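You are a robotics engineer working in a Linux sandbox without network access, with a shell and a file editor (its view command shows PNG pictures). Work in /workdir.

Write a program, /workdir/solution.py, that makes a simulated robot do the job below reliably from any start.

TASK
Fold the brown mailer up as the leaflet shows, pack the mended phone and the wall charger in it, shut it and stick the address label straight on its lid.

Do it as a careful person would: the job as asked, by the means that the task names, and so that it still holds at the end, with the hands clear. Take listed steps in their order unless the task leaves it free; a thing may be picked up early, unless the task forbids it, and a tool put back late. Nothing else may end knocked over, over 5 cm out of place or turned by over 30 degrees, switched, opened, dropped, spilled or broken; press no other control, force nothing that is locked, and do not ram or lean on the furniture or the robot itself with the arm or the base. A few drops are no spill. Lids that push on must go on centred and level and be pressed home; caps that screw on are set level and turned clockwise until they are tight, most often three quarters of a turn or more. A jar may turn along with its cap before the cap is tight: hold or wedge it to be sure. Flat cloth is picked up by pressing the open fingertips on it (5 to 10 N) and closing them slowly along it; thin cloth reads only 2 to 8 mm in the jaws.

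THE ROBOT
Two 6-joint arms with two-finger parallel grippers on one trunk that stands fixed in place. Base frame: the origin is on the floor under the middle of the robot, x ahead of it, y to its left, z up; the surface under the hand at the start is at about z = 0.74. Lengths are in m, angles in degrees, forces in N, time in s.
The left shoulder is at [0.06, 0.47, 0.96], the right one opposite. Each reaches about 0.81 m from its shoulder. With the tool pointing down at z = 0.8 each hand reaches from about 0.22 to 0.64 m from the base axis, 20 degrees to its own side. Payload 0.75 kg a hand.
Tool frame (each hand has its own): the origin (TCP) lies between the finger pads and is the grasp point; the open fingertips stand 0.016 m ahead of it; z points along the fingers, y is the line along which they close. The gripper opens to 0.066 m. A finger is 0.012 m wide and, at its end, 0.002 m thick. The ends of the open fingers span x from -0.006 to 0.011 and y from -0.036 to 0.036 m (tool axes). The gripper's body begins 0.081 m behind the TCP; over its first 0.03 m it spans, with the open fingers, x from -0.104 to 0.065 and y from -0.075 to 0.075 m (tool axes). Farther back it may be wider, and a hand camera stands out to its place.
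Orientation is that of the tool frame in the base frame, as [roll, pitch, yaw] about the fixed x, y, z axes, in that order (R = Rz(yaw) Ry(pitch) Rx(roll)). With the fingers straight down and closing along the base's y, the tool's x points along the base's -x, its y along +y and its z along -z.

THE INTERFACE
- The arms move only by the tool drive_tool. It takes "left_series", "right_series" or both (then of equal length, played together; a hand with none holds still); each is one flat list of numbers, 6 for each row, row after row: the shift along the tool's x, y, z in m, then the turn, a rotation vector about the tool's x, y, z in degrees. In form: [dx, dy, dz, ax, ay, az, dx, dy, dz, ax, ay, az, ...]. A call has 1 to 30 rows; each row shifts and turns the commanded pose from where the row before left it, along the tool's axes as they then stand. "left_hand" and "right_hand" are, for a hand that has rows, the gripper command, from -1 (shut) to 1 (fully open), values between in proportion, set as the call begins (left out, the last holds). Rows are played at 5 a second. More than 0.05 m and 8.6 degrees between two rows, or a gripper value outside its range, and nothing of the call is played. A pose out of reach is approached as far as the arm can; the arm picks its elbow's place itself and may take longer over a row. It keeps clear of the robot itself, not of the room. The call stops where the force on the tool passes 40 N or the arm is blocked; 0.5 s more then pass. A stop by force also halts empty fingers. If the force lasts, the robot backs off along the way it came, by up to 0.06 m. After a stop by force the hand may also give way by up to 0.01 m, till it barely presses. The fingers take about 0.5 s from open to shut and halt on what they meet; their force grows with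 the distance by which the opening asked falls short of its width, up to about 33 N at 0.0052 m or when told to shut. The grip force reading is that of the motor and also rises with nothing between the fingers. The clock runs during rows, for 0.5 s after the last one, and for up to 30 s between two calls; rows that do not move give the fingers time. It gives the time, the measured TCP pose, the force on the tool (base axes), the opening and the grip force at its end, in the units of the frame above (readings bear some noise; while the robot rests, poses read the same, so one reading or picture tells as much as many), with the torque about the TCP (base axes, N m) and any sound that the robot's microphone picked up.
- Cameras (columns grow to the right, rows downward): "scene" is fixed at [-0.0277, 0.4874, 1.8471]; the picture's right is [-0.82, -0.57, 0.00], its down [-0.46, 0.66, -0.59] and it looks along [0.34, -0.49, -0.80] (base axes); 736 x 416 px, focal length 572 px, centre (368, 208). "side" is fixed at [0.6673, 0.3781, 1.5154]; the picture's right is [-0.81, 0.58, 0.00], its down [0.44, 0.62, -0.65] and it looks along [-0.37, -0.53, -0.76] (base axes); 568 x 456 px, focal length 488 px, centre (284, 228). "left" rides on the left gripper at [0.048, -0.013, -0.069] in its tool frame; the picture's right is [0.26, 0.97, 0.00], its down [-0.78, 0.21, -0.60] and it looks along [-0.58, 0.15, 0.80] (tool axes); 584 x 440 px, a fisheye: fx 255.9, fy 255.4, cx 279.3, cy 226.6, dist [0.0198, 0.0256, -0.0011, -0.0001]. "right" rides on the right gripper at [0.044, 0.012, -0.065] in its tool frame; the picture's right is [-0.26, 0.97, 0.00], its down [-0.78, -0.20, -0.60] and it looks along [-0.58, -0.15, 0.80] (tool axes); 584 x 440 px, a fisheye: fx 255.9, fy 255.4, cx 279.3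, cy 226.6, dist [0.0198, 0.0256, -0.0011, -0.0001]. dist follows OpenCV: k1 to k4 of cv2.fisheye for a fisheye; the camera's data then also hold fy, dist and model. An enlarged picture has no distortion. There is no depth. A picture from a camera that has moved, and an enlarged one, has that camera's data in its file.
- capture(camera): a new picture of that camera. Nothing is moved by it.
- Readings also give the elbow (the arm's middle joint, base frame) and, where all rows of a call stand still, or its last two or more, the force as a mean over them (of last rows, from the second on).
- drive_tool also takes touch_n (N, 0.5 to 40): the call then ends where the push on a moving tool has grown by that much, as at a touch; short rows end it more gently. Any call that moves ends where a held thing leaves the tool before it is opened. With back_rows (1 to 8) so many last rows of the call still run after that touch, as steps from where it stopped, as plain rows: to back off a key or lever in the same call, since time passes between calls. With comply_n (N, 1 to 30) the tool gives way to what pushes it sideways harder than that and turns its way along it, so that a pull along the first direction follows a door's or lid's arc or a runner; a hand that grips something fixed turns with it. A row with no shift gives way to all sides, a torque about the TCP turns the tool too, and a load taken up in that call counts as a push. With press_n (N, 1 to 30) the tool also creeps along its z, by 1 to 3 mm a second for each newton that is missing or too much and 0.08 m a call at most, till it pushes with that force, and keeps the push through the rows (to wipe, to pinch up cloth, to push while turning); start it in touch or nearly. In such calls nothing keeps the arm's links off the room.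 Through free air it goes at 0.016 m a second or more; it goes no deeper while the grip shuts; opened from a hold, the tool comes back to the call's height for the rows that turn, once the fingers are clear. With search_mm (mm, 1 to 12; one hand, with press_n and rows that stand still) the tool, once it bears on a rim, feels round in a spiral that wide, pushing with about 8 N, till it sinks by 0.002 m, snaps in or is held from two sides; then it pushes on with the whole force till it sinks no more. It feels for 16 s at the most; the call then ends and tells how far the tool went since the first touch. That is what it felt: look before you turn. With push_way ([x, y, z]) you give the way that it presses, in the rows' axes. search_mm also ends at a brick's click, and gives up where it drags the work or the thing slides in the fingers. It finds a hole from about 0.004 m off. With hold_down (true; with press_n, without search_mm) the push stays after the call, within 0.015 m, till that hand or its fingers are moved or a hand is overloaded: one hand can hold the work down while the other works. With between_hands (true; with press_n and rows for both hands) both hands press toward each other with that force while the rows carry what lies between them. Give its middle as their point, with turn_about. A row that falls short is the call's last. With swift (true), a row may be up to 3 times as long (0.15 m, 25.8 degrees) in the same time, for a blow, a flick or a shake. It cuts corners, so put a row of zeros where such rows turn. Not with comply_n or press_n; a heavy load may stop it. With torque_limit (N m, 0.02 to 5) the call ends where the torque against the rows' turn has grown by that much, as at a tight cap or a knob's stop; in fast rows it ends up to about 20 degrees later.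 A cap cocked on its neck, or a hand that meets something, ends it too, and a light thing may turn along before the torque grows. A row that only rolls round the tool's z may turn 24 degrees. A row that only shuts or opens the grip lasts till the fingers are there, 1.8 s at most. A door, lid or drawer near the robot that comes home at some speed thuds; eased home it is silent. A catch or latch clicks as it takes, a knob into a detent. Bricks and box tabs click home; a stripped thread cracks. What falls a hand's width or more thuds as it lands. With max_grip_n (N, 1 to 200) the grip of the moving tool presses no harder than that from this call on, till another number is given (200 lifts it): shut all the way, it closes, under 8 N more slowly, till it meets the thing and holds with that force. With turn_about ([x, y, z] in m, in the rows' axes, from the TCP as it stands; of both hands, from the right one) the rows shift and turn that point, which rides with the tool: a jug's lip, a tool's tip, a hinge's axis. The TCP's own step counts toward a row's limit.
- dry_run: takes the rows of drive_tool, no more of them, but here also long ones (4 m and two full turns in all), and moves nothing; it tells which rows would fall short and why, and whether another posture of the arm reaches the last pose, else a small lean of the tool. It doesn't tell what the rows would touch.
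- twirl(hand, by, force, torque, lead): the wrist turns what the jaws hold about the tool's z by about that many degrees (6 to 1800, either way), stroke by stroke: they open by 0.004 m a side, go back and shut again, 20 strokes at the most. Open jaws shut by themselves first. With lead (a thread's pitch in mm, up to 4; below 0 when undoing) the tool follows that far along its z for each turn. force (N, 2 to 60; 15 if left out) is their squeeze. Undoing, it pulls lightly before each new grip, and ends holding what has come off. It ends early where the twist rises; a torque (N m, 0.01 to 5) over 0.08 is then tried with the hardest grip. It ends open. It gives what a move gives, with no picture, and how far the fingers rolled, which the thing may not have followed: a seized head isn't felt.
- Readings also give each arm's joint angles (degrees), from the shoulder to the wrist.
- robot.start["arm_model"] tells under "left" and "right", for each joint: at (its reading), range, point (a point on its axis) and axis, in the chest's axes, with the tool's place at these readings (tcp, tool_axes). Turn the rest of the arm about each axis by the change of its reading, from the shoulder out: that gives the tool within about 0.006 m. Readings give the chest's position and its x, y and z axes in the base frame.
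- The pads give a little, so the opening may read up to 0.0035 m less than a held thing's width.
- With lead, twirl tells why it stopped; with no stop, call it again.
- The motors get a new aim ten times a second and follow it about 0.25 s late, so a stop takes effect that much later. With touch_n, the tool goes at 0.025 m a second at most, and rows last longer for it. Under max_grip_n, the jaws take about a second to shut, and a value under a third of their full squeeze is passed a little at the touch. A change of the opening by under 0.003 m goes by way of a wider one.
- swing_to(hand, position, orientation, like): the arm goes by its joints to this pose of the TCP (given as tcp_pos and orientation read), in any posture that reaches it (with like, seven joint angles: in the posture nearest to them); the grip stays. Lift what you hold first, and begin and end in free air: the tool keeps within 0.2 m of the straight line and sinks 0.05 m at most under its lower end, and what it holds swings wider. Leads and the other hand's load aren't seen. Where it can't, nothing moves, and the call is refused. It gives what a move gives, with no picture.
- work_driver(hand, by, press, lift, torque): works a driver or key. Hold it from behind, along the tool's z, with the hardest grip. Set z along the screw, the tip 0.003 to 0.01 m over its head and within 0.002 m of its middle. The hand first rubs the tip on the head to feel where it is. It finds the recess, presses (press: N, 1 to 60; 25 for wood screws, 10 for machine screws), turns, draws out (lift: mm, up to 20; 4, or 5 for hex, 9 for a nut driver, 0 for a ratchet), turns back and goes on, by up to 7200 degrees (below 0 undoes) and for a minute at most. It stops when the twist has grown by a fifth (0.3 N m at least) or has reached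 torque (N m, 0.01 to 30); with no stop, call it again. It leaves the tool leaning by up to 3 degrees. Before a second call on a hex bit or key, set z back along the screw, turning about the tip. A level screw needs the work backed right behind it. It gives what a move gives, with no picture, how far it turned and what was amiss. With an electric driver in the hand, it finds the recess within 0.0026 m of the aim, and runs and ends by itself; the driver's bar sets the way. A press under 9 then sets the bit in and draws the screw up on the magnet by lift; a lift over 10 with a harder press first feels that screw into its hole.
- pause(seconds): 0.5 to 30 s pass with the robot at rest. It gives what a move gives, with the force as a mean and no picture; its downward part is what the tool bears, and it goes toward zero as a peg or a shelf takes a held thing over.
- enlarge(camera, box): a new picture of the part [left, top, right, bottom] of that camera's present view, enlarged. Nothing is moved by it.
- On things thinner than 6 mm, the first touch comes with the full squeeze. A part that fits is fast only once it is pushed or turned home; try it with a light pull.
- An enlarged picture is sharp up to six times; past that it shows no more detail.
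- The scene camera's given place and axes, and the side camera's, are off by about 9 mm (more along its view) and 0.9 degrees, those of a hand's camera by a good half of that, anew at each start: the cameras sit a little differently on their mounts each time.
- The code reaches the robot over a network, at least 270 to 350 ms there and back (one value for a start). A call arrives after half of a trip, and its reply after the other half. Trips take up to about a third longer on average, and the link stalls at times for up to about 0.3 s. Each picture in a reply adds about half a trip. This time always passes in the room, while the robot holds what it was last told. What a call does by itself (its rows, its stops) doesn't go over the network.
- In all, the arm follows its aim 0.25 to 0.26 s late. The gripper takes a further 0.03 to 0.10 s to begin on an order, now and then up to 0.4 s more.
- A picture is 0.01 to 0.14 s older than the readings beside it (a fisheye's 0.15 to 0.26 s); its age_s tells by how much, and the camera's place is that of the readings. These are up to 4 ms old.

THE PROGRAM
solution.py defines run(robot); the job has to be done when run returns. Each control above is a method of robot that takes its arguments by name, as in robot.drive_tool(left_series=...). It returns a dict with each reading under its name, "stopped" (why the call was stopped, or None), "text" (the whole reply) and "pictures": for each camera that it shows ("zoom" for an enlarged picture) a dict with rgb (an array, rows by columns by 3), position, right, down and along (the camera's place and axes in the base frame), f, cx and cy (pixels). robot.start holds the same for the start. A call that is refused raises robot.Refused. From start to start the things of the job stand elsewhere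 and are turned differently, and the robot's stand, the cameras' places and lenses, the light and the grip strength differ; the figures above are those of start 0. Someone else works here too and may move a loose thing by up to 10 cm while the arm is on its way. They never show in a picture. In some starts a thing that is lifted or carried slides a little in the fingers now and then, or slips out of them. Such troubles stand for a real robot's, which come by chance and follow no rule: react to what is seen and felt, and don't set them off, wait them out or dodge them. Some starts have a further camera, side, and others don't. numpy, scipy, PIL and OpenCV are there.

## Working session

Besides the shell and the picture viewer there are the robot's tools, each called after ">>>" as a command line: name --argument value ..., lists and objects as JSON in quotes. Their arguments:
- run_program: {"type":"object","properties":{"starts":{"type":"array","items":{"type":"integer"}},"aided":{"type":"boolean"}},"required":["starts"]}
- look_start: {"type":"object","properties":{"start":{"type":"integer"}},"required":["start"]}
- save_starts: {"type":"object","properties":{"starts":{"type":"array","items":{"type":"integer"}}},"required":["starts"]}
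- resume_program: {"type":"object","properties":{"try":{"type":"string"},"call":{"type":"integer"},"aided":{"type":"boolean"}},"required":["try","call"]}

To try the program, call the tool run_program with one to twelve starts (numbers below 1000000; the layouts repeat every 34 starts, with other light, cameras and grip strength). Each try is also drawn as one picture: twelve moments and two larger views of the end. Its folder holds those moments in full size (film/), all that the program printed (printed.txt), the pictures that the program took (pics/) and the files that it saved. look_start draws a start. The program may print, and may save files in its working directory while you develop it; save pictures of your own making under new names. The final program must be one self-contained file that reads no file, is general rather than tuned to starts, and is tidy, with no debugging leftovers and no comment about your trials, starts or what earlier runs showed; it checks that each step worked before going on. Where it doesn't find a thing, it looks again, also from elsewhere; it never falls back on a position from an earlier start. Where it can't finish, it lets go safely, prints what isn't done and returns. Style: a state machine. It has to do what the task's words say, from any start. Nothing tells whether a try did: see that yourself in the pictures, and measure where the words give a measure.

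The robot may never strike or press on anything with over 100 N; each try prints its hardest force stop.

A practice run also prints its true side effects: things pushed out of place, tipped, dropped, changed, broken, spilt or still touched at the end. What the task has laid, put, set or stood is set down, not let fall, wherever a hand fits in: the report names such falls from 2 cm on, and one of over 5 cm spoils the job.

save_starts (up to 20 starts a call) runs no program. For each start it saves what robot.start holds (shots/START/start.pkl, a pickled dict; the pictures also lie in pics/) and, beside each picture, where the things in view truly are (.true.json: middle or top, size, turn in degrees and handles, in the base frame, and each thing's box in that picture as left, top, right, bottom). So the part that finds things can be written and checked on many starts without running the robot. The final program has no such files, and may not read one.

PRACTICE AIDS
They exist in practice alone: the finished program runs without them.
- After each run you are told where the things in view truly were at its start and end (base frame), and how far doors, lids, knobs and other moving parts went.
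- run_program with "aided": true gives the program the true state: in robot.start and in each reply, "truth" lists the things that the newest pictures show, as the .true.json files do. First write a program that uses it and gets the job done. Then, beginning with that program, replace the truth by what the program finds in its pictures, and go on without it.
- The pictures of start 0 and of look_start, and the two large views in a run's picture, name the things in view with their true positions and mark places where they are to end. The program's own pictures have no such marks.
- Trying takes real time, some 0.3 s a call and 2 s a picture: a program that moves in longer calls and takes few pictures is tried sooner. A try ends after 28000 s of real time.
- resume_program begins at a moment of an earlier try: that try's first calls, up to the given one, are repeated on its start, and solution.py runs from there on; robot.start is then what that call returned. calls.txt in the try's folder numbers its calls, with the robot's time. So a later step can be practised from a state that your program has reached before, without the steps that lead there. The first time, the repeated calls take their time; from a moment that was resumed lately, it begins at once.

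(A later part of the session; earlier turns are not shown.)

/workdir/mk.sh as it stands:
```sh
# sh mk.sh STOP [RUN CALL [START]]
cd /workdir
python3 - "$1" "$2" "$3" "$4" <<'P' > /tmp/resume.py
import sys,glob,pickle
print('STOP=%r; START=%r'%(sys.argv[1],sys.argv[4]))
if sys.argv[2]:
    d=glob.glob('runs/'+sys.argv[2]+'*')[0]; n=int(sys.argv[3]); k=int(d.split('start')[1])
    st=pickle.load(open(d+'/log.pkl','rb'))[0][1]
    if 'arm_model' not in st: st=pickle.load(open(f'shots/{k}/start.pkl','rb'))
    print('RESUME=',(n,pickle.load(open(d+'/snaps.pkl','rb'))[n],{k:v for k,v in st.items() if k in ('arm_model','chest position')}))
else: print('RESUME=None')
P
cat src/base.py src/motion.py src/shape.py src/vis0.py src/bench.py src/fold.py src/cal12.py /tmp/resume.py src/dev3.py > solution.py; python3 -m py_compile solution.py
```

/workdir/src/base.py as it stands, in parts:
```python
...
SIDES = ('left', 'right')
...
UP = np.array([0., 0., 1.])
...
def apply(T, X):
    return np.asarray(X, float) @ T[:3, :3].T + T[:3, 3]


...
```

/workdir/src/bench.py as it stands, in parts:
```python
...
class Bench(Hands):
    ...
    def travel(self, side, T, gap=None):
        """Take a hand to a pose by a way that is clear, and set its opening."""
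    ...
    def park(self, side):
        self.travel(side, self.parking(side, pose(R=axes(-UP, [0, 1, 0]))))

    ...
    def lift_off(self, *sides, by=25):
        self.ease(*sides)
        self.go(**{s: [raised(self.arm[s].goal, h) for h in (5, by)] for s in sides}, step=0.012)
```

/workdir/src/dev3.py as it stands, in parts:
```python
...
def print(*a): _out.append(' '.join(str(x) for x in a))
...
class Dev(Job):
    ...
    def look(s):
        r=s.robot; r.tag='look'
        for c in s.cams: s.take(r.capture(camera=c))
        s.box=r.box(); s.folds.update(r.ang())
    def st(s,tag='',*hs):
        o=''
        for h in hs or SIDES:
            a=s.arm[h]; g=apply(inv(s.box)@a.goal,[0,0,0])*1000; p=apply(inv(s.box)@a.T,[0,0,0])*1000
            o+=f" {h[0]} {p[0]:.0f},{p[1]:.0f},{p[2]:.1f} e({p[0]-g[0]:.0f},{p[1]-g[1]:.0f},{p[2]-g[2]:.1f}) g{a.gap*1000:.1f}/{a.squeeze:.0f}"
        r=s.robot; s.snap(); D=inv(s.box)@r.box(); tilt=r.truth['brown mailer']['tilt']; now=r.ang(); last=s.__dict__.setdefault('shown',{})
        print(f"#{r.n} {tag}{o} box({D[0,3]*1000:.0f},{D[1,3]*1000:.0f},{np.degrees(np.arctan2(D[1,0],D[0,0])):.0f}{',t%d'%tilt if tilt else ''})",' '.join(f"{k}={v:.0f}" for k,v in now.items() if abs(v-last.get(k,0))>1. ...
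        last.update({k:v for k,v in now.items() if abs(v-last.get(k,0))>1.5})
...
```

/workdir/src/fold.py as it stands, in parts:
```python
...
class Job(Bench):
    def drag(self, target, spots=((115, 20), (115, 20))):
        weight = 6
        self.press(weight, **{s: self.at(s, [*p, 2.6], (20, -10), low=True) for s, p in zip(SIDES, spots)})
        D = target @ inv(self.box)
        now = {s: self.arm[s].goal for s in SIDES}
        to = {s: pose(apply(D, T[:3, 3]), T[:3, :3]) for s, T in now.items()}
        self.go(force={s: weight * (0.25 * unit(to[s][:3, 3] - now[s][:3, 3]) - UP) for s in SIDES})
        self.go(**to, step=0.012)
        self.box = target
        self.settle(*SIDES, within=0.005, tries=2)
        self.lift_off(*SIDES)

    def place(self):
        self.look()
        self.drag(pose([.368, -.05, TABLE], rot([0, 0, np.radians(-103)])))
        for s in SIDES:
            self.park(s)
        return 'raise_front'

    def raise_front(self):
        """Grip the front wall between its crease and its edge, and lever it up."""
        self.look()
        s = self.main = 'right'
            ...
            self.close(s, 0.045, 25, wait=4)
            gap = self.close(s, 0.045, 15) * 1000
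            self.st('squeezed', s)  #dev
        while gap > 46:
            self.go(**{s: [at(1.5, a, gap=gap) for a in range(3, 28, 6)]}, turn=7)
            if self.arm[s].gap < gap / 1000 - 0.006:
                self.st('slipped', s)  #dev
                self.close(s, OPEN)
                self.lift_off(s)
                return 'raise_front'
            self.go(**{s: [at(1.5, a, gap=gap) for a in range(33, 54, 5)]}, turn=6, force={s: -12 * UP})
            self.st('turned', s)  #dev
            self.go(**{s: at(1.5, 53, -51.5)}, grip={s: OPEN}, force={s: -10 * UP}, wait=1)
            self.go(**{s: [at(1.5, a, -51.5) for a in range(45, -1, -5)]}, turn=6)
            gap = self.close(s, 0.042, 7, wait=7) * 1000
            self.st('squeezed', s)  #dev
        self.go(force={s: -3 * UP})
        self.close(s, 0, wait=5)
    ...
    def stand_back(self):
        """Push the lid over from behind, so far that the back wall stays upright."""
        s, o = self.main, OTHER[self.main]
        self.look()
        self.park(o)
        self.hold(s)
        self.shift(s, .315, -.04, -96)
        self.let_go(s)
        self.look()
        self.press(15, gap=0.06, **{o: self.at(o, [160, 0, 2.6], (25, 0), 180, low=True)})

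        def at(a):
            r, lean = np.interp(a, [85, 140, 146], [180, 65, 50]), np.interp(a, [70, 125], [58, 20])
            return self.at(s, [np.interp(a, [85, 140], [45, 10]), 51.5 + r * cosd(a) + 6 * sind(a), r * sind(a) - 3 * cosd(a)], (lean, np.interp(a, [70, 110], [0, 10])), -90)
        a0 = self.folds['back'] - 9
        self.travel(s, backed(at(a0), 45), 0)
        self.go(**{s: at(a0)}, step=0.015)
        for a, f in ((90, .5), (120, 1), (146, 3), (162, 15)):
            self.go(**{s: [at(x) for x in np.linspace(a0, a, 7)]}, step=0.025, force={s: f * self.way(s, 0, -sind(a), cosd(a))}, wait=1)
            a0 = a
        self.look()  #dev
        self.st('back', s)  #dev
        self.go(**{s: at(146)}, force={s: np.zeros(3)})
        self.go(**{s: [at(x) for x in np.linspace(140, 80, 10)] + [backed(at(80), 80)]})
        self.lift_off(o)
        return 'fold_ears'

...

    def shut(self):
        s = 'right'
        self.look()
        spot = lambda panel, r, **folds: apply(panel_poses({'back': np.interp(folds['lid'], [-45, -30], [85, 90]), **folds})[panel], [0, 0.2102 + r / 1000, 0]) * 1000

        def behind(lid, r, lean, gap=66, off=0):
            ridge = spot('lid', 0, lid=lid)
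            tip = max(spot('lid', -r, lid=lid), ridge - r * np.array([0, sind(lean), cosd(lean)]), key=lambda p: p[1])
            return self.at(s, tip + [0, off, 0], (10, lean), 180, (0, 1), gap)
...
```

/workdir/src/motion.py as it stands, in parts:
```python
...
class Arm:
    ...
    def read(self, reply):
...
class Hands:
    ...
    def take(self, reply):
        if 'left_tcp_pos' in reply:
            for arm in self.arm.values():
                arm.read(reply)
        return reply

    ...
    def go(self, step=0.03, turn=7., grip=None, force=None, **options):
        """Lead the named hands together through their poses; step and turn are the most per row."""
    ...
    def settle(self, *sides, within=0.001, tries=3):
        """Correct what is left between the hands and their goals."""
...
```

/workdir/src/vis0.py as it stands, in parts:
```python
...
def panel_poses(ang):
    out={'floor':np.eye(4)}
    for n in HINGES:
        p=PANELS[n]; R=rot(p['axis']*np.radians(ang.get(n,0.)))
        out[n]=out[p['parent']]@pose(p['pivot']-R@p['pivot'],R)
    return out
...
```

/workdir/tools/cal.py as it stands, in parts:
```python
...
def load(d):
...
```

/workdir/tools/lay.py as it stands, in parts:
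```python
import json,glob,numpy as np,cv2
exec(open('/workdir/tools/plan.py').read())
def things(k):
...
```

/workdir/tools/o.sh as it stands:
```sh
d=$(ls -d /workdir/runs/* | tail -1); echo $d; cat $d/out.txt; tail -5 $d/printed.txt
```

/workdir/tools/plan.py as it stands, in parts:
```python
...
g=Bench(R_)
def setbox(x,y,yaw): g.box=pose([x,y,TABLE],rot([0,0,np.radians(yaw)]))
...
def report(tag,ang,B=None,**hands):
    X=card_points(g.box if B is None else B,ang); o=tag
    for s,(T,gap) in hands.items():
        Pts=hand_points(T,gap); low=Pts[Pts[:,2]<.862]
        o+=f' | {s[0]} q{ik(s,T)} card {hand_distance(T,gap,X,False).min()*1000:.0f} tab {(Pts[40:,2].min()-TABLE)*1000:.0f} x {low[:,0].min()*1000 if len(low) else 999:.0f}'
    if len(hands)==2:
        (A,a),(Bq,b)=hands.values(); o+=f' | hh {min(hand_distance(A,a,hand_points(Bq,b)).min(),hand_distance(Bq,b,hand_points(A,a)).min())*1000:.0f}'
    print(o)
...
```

View /workdir/view/a.png

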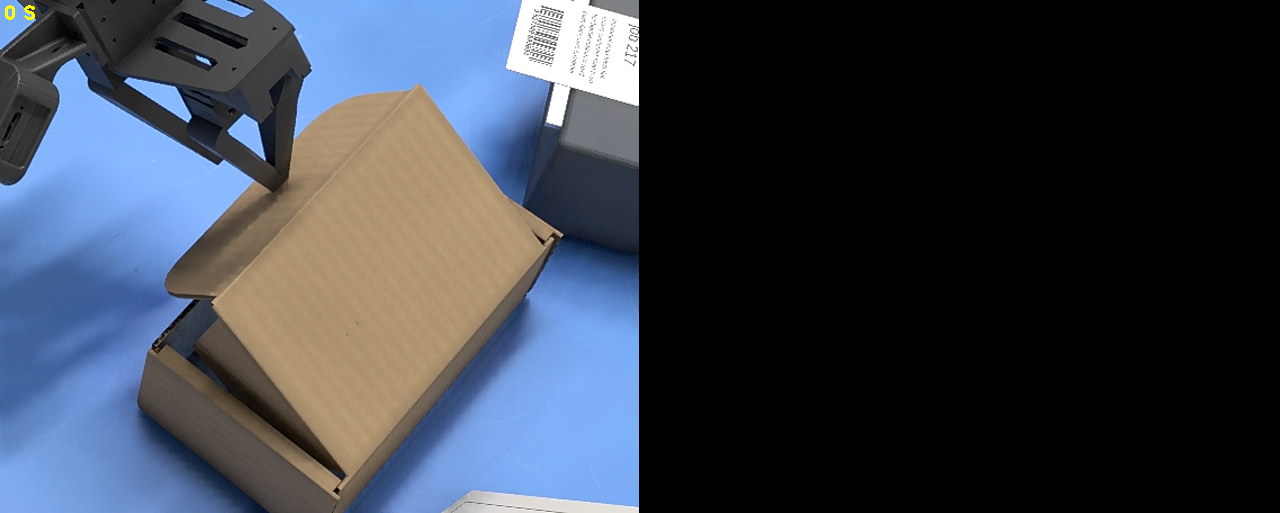

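```bash
cd /workdir; python3 - <<'E'
import pickle,numpy as np
L=pickle.load(open('/workdir/runs/064_start12/log.pkl','rb'))
for i,(tag,r,*x) in enumerate(L[1:]):
    if x[0]!='drive_tool': continue
    t={t['name']:t for t in r['truth']}
    m=t.get('brown mailer',{})
    print(i+529,r.get('right_tcp_pos'),m.get('centre'),m.get('yaw'),m.get('tilt'),t.get('brown mailer lid',{}).get('now'),t.get('brown mailer tuck flap',{}).get('now'))
E
```

```text
531 [0.467, -0.0366, 0.9472] [0.332, -0.023, 0.741] -89.0 0 -47.9 66.3
532 [0.4651, -0.024, 0.8615] [0.332, -0.023, 0.741] -89.0 0 -47.9 66.3
533 [0.4599, -0.0247, 0.853] [0.332, -0.023, 0.741] -89.0 0 -47.9 66.3
534 [0.3847, -0.0254, 0.8922] [0.296, -0.024, 0.741] -89.0 0 -30.6 66.3
537 [0.3183, -0.0307, 0.9084] [0.231, -0.025, 0.741] -90.0 0 -32.0 68.3
540 [0.2256, -0.0295, 0.9118] [0.238, -0.021, 0.742] -89.0 0 20.5 98.1
543 [0.2427, -0.0289, 0.8862] [0.289, -0.021, 0.741] -87.0 0 42.7 78.3
546 [0.2796, -0.0271, 0.8738] [0.339, -0.018, 0.741] -85.0 0 46.7 77.3
549 [0.3252, -0.0225, 0.8642] [0.392, -0.013, 0.741] -83.0 0 50.1 77.5
552 [0.3736, -0.0153, 0.8563] [0.444, -0.006, 0.741] -81.0 0 51.9 79.9
555 [0.4195, -0.0066, 0.8488] [0.495, 0.001, 0.741] -81.0 0 53.0 82.2
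558 [0.4635, 0.0034, 0.8382] [0.545, 0.011, 0.741] -78.0 0 56.4 82.5
562 [0.5124, 0.0076, 0.8377] [0.591, 0.014, 0.741] -86.0 0 56.2 89.5
```

```bash
cd /workdir; python3 - <<'E'
s=open('src/fold.py').read()
i=s.index("    def shut(self):")
a,b=s[:i],s[i:]
b=b.replace("""        self.look()
        spot =""","""        self.look()
        on_wall = lambda z: self.at('left', [85 + 3.5, 0, z], (42, 0), 0, gap=60, low=True)
        self.travel('left', on_wall(80), 0.06)
        self.go(left=on_wall(68))
        self.settle('left')
        self.go(left=on_wall(60), step=0.003)
        self.go(force={'left': -8 * UP}, wait=1)
        self.st('steadied', 'left')  #dev
        spot =""").replace("self.look()  #dev\n            self.st","self.peek()  #dev\n            self.st").replace("self.look()  #dev\n        self.st('released'","self.peek()  #dev\n        self.st('released'").replace("self.look()  #dev\n        self.st('pressed'","self.peek()  #dev\n        self.st('pressed'")
b=b.replace("""        self.lift_off(s)
        self.park(s)""","""        self.lift_off(*SIDES)
        self.park(s)
        self.park('left')""")
open('src/fold.py','w').write(a+b)
s=open('src/dev3.py').read()
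s=s.replace("    def st(s,tag","    def peek(s):\n        s.robot.tag='look'; s.take(s.robot.capture(camera=list(s.cams)[-1]))\n    def st(s,tag")
open('src/dev3.py','w').write(s)
E
sh mk.sh next 063 528 shut; python3 - <<'E'
exec(open('/workdir/tools/plan.py').read())
setbox(.332,-.023,-89)
base={'front':90,'back':86,**{n+s:90 for n in ('outer','top','inner','fear','bear','wing') for s in 'LR'},'lid':0,'tuck':66}
for sp in (0,180,-90):
  for l in (30,42): report(f'{sp} {l}',base,left=(g.at('left',[88.5,0,60],(l,0),sp,gap=60,low=True),.06),right=(g.at('right',[0,30,140],(10,20),180,(0,1),66),.066))
E
```

```text
0 30 | l q[ 48.  27. 108.  43.  29. -76.] card 16 tab 104 x 272 | r q[ 50.  40.  61.  21.  85. 134.] card 41 tab 202 x 999 | hh 10
0 42 | l q[  44.   27.  115.   79.   29. -114.] card 34 tab 84 x 252 | r q[ 50.  40.  61.  21.  85. 134.] card 41 tab 202 x 999 | hh 27
180 30 | l q[ 48.  27. 109.  44.  28. 102.] card 9 tab 97 x 272 | r q[ 50.  40.  61.  21.  85. 134.] card 41 tab 202 x 999 | hh 51
180 42 | l q[ 44.  27. 116.  81.  29.  64.] card 20 tab 65 x 252 | r q[ 50.  40.  61.  21.  85. 134.] card 41 tab 202 x 999 | hh 64
-90 30 | l q[ 48.  27. 108.  44.  29.  13.] card 4 tab 98 x 269 | r q[ 50.  40.  61.  21.  85. 134.] card 41 tab 202 x 999 | hh 42
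-90 42 | l q[ 44.  28. 115.  80.  29. -25.] card 14 tab 74 x 269 | r q[ 50.  40.  61.  21.  85. 134.] card 41 tab 202 x 999 | hh 53
```

>>> resume_program --try "runs/063_start12" --call 528 --aided true

```text
start 12: the program ran to its end; ended at 715 s after 23 calls; force stops 0; side effects: rp mailer lid is still touched; rp mailer flap is still touched; rp mailer left side is still touched; picture: runs/065_start12/film.png
truly, at the start (base frame, m): brown mailer middle [0.332, -0.066, 0.741], turned -85.0 degrees; mended phone middle [0.288, -0.341, 0.748], turned -37.0 degrees; brown mailer inside top [0.336, -0.066, 0.743], turned -85.0 degrees; wall charger middle [0.555, -0.262, 0.749], turned -54.0 degrees; address label middle [0.515, 0.187, 0.815], turned -56.0 degrees; brown mailer left outer wall middle [0.321, 0.051, 0.741], turned to -0.0 degrees (shut 90.0, open 0.0); brown mailer left wall top middle [0.318, 0.084, 0.741], turned to -0.0 degrees (shut 90.0, open 0.0); brown mailer left back ear middle [0.401, 0.048, 0.741], turned to 0.0 degrees (shut 90.0, open 0.0); brown mailer left inner wall middle [0.315, 0.116, 0.741], turned to -0.0 degrees (shut 90.0, open 0.0); brown mailer left front ear middle [0.243, 0.034, 0.741], turned to -0.0 degrees (shut 90.0, open 0.0); brown mailer left lid wing middle [0.483, 0.046, 0.741], turned to 0.0 degrees (shut 90.0, open 0.0); brown mailer back wall middle [0.412, -0.059, 0.741], turned to -0.0 degrees (shut 90.0, open 0.0); brown mailer front wall middle [0.251, -0.073, 0.741], turned to 0.0 degrees (shut 90.0, open 0.0); brown mailer right inner wall middle [0.348, -0.248, 0.741], turned to -0.0 degrees (shut 90.0, open 0.0); brown mailer right wall top middle [0.345, -0.217, 0.741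], turned to -0.0 degrees (shut 90.0, open 0.0); brown mailer right outer wall middle [0.342, -0.184, 0.741], turned to -0.0 degrees (shut 90.0, open 0.0)
truly, at the end (base frame, m): brown mailer middle [0.332, -0.023, 0.741], turned -89.0 degrees; mended phone middle [0.335, -0.023, 0.751], turned -89.0 degrees; brown mailer inside top [0.336, -0.023, 0.743], turned -89.0 degrees; wall charger middle [0.335, -0.022, 0.768], turned -88.0 degrees; address label middle [0.515, 0.187, 0.815], turned -56.0 degrees; brown mailer left wall top middle [0.33, 0.062, 0.801], turned to 89.6 degrees (shut 90.0, open 0.0); brown mailer tuck flap middle [0.297, -0.024, 0.844], turned to 101.8 degrees (shut 90.0, open 0.0); brown mailer left lid wing middle [0.331, 0.053, 0.818], turned to 90.7 degrees (shut 90.0, open 0.0); brown mailer left outer wall middle [0.33, 0.065, 0.771], turned to 89.5 degrees (shut 90.0, open 0.0); brown mailer left inner wall middle [0.33, 0.058, 0.772], turned to 89.7 degrees (shut 90.0, open 0.0); brown mailer lid middle [0.347, -0.023, 0.834], turned to 49.7 degrees (shut 90.0, open 0.0); brown mailer left front ear middle [0.299, 0.061, 0.771], turned to 89.4 degrees (shut 90.0, open 0.0); brown mailer left back ear middle [0.359, 0.062, 0.77], turned to 89.4 degrees (shut 90.0, open 0.0); brown mailer right lid wing middle [0.334, -0.098, 0.818], turned to 96.5 degrees (shut 90.0, open 0.0); brown mailer front wall middle [0.278, -0.025, 0.771], turned to 85.9 degrees (shut 90.0, open 0.0); brown mailer right wall top middle [0.333, -0.109, 0.801], turned to 89.9 degrees (shut 90.0, open 0.0)
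truly, parts that move: brown mailer left outer wall turns from 90 (shut) to 0 (open) degrees: -0 at the start, -0 to 89.5 on the way, 89.5 at the end; brown mailer left wall top turns from 90 (shut) to 0 (open) degrees: -0 at the start, -0 to 89.6 on the way, 89.6 at the end; brown mailer left back ear turns from 90 (shut) to 0 (open) degrees: 0 at the start, 0 to 89.4 on the way, 89.4 at the end; brown mailer left inner wall turns from 90 (shut) to 0 (open) degrees: -0 at the start, -0 to 89.7 on the way, 89.7 at the end; brown mailer left front ear turns from 90 (shut) to 0 (open) degrees: -0 at the start, -0 to 89.4 on the way, 89.4 at the end; brown mailer left lid wing turns from 90 (shut) to 0 (open) degrees: 0 at the start, 0 to 90.7 on the way, 90.7 at the end; brown mailer back wall turns from 90 (shut) to 0 (open) degrees: -0 at the start, -0 to 87 on the way, 87 at the end; brown mailer front wall turns from 90 (shut) to 0 (open) degrees: 0 at the start, 0 to 85.9 on the way, 85.9 at the end
```

```bash
cd /workdir; sh tools/o.sh; python3 tools/mont.py - : 2 640
```

```text
/workdir/runs/065_start12
== #528 shut
#534 steadied l -92,-2,57.1 e(-3,-2,-6.3) g59.8/0 box(-0,0,-0) 
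#539 lid r -0,53,140.4 e(-1,0,1.1) g65.9/0 box(-0,0,-0) back=85 lid=-13
#541 lid r 1,12,158.0 e(-2,-0,0.6) g65.9/0 box(-0,0,-0) lid=14
#543 lid r 2,-4,152.5 e(-1,1,2.7) g65.9/0 box(-0,0,-0) back=87 lid=27
#545 astride 28 68 g54 r 2,-5,136.4 e(1,3,0.8) g55.3/0 box(-0,-0,-0) tuck=71
#547 astride 35 82 g51 r 1,-11,124.6 e(0,1,2.2) g52.1/1 box(-0,-0,-0) lid=36 tuck=80
#549 astride 42 96 g46 r -0,-14,112.2 e(-0,1,1.8) g46.5/0 box(-0,-0,-0) lid=42 tuck=93
#551 astride 49 108 g42 r -3,-18,102.7 e(-3,-1,2.8) g43.7/1 box(-0,0,-0) lid=50 tuck=102
[('shut', 1029), ('go', 256), ('along', 209)] Trouble('the right hand cannot reach [ 0.314 -0.023  0.832]')
Traceback (most recent call last):
  File "/workdir/tools/mont.py", line 20, in <module>
    montage([(255*(P[i][2]['rgb']/255)**gam).astype(np.uint8) for i in idx],cols,w,tags=[f'{i} {P[i][0]}' for i in idx]); print(len(P))
    ~~~~~~~^^^^^^^^^^^^^^^^^^^^^^^^^^^^^^^^^^^^^^^^^^^^^^^^^^^^^^^^^^^^^^^^^^^^^^^^^^^^^^^^^^^^^^^^^^^^^^^^^^^^^^^^^^^^^
  File "/workdir/tools/mont.py", line 7, in montage
    h=h or int(max(w*i.shape[0]/i.shape[1] for i in ims)); cells=[]
               ~~~^^^^^^^^^^^^^^^^^^^^^^^^^^^^^^^^^^^^^^
ValueError: max() iterable argument is empty
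```

View /workdir/view/a.png

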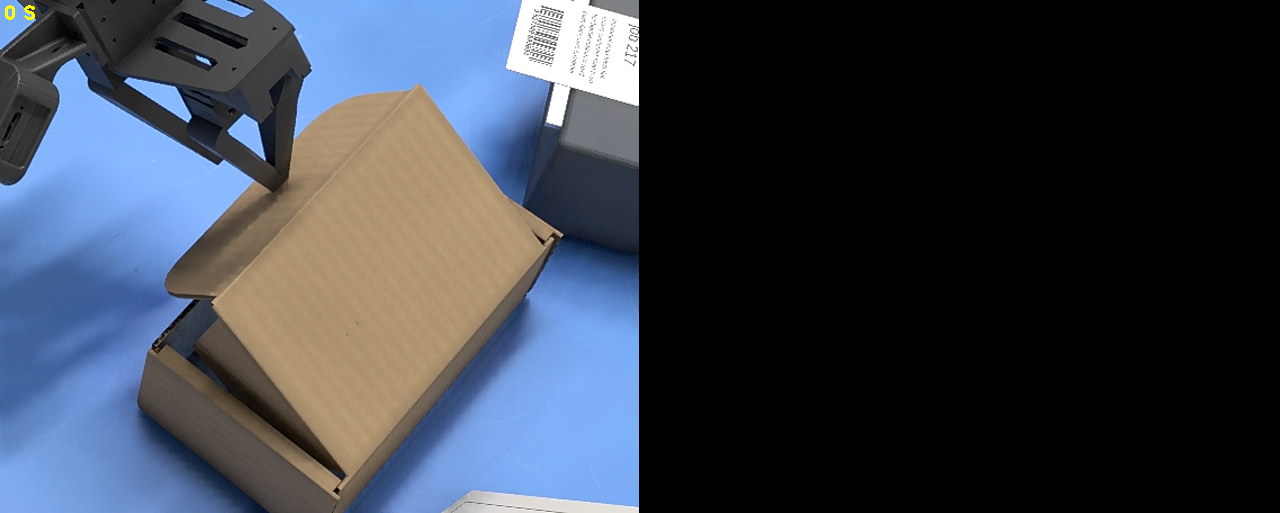

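```bash
cd /workdir; python3 - <<'E'
exec(open('/workdir/tools/plan.py').read())
base={'front':90,'back':88,**{n+s:90 for n in ('outer','top','inner','fear','bear','wing') for s in 'LR'}}
s='right'
spot = lambda panel, r, **folds: apply(panel_poses({'back': 88, **folds})[panel], [0, 0.2102 + r / 1000, 0]) * 1000
for B in ((.332,-.023,-89),(.34,-.06,-100)):
  setbox(*B); H=g.at('left',[86,0,60],(42,0),0,gap=60,low=True)
  for side,spin in ((10,180),(0,180),(0,0),(10,0)):
    for lid,tuck,a,b in ((28,68,26,38),(49,108,46,33),(57,118,50,32),(66,118,52,30)):
        A, Bq = spot('lid', -a, lid=lid), spot('tuck', b, lid=lid, tuck=tuck); gap = np.linalg.norm(A - Bq); l=np.degrees(np.arcsin((Bq[2] - A[2]) / gap))
        report(f'{side} {spin} {lid} lean {l:.0f} gap {gap:.0f} B{Bq[1:]}',{**base,'lid':lid,'tuck':tuck},right=(g.at(s, A, (side,l), spin, (0, 1), gap),gap/1000),left=(H,.06))
E
```

```text
10 180 28 lean 23 gap 55 B[-28. 149.] | r q[ 49.  43.  60.  23.  86. 133.] card 60 tab 183 x 999 | l q[  45.   27.  114.   79.   28. -114.] card 36 tab 84 x 252 | hh 21
10 180 49 lean 1 gap 50 B[-34.  99.] | r q[ 57.  33.  82.   8.  58. 142.] card 45 tab 178 x 289 | l q[  45.   27.  114.   79.   28. -114.] card 46 tab 84 x 252 | hh 23
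10 180 57 lean -5 gap 47 B[-33.  86.] | r q[ 59.  32.  86.   2.  51. 147.] card 44 tab 163 x 280 | l q[  45.   27.  114.   79.   28. -114.] card 54 tab 84 x 252 | hh 29
10 180 66 lean -10 gap 48 B[-36.  74.] | r q[ 61.  32.  90.  -5.  45. 154.] card 46 tab 146 x 265 | l q[  45.   27.  114.   79.   28. -114.] card 63 tab 84 x 252 | hh 34
0 180 28 lean 23 gap 55 B[-28. 149.] | r q[ 52.  51.  45.  18.  99. 141.] card 66 tab 188 x 999 | l q[  45.   27.  114.   79.   28. -114.] card 36 tab 84 x 252 | hh 8
0 180 49 lean 1 gap 50 B[-34.  99.] | r q[ 59.  39.  71.   1.  71. 148.] card 52 tab 180 x 289 | l q[  45.   27.  114.   79.   28. -114.] card 46 tab 84 x 252 | hh 12
0 180 57 lean -5 gap 47 B[-33.  86.] | r q[ 61.  38.  76.  -5.  64. 152.] card 51 tab 167 x 280 | l q[  45.   27.  114.   79.   28. -114.] card 54 tab 84 x 252 | hh 19
0 180 66 lean -10 gap 48 B[-36.  74.] | r q[ 63.  37.  80. -10.  59. 157.] card 52 tab 150 x 265 | l q[  45.   27.  114.   79.   28. -114.] card 63 tab 84 x 252 | hh 23
0 0 28 lean 23 gap 55 B[-28. 149.] | r q[ 52.  52.  41.  18. 101. -38.] card 66 tab 188 x 999 | l q[  45.   27.  114.   79.   28. -114.] card 36 tab 84 x 252 | hh -4
0 0 49 lean 1 gap 50 B[-34.  99.] | r q[ 59.  40.  69.   1.  72. -32.] card 52 tab 180 x 289 | l q[  45.   27.  114.   79.   28. -114.] card 46 tab 84 x 252 | hh -14
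0 0 57 lean -5 gap 47 B[-33.  86.] | r q[ 62.  39.  74.  -5.  65. -28.] card 51 tab 167 x 280 | l q[  45.   27.  114.   79.   28. -114.] card 54 tab 84 x 252 | hh -18
0 0 66 lean -10 gap 48 B[-36.  74.] | r q[ 64.  38.  78. -10.  60. -23.] card 52 tab 150 x 265 | l q[  45.   27.  114.   79.   28. -114.] card 63 tab 84 x 252 | hh -14
10 0 28 lean 23 gap 55 B[-28. 149.] | r q[ 50.  44.  58.  23.  87. -46.] card 55 tab 182 x 999 | l q[  45.   27.  114.   79.   28. -114.] card 36 tab 84 x 252 | hh 8
10 0 49 lean 1 gap 50 B[-34.  99.] | r q[ 57.  34.  80.   8.  58. -38.] card 40 tab 168 x 289 | l q[  45.   27.  114.   79.   28. -114.] card 46 tab 84 x 252 | hh -16
10 0 57 lean -5 gap 47 B[-33.  86.] | r q[ 59.  33.  84.   1.  52. -32.] card 39 tab 155 x 280 | l q[  45.   27.  114.   79.   28. -114.] card 54 tab 84 x 252 | hh -12
10 0 66 lean -10 gap 48 B[-36.  74.] | r q[ 62.  32.  88.  -5.  46. -25.] card 41 tab 142 x 265 | l q[  45.   27.  114.   79.   28. -114.] card 63 tab 84 x 252 | hh -14
10 180 28 lean 23 gap 55 B[-28. 149.] | r q[ 45.  35.  75.  25.  77. 136.] card 60 tab 183 x 999 | l q[  44.   35.   98.   62.   39. -104.] card 36 tab 84 x 291 | hh 21
10 180 49 lean 1 gap 50 B[-34.  99.] | r q[ 54.  28.  91.   7.  53. 150.] card 45 tab 178 x 295 | l q[  44.   35.   98.   62.   39. -104.] card 46 tab 84 x 291 | hh 23
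10 180 57 lean -5 gap 47 B[-33.  86.] | r q[ 57.  28.  94.  -1.  47. 158.] card 44 tab 163 x 286 | l q[  44.   35.   98.   62.   39. -104.] card 54 tab 84 x 291 | hh 29
10 180 66 lean -10 gap 48 B[-36.  74.] | r q[ 59.  28.  96.  -8.  43. 166.] card 46 tab 146 x 270 | l q[  44.   35.   98.   62.   39. -104.] card 63 tab 84 x 291 | hh 34
0 180 28 lean 23 gap 55 B[-28. 149.] | r q[ 48.  41.  63.  19.  89. 145.] card 66 tab 188 x 999 | l q[  44.   35.   98.   62.   39. -104.] card 36 tab 84 x 291 | hh 8
0 180 49 lean 1 gap 50 B[-34.  99.] | r q[ 56.  34.  80.   1.  67. 155.] card 52 tab 180 x 296 | l q[  44.   35.   98.   62.   39. -104.] card 46 tab 84 x 291 | hh 12
0 180 57 lean -5 gap 47 B[-33.  86.] | r q[ 59.  33.  83.  -5.  62. 161.] card 51 tab 167 x 286 | l q[  44.   35.   98.   62.   39. -104.] card 54 tab 84 x 291 | hh 19
0 180 66 lean -10 gap 48 B[-36.  74.] | r q[ 61.  33.  86. -11.  58. 167.] card 52 tab 150 x 271 | l q[  44.   35.   98.   62.   39. -104.] card 63 tab 84 x 291 | hh 23
0 0 28 lean 23 gap 55 B[-28. 149.] | r q[ 48.  42.  61.  19.  90. -34.] card 66 tab 188 x 999 | l q[  44.   35.   98.   62.   39. -104.] card 36 tab 84 x 291 | hh -4
0 0 49 lean 1 gap 50 B[-34.  99.] | r q[ 56.  35.  78.   1.  68. -24.] card 52 tab 180 x 296 | l q[  44.   35.   98.   62.   39. -104.] card 46 tab 84 x 291 | hh -14
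0 0 57 lean -5 gap 47 B[-33.  86.] | r q[ 59.  34.  82.  -5.  62. -19.] card 51 tab 167 x 286 | l q[  44.   35.   98.   62.   39. -104.] card 54 tab 84 x 291 | hh -18
0 0 66 lean -10 gap 48 B[-36.  74.] | r q[ 61.  34.  85. -11.  59. -13.] card 52 tab 150 x 271 | l q[  44.   35.   98.   62.   39. -104.] card 63 tab 84 x 291 | hh -14
10 0 28 lean 23 gap 55 B[-28. 149.] | r q[ 46.  35.  73.  25.  78. -43.] card 55 tab 182 x 999 | l q[  44.   35.   98.   62.   39. -104.] card 36 tab 84 x 291 | hh 8
10 0 49 lean 1 gap 50 B[-34.  99.] | r q[ 54.  29.  89.   7.  54. -29.] card 40 tab 168 x 295 | l q[  44.   35.   98.   62.   39. -104.] card 46 tab 84 x 291 | hh -16
10 0 57 lean -5 gap 47 B[-33.  86.] | r q[ 57.  29.  92.  -1.  48. -22.] card 39 tab 155 x 286 | l q[  44.   35.   98.   62.   39. -104.] card 54 tab 84 x 291 | hh -12
10 0 66 lean -10 gap 48 B[-36.  74.] | r q[ 60.  29.  95.  -8.  44. -14.] card 41 tab 142 x 270 | l q[  44.   35.   98.   62.   39. -104.] card 63 tab 84 x 291 | hh -14
```

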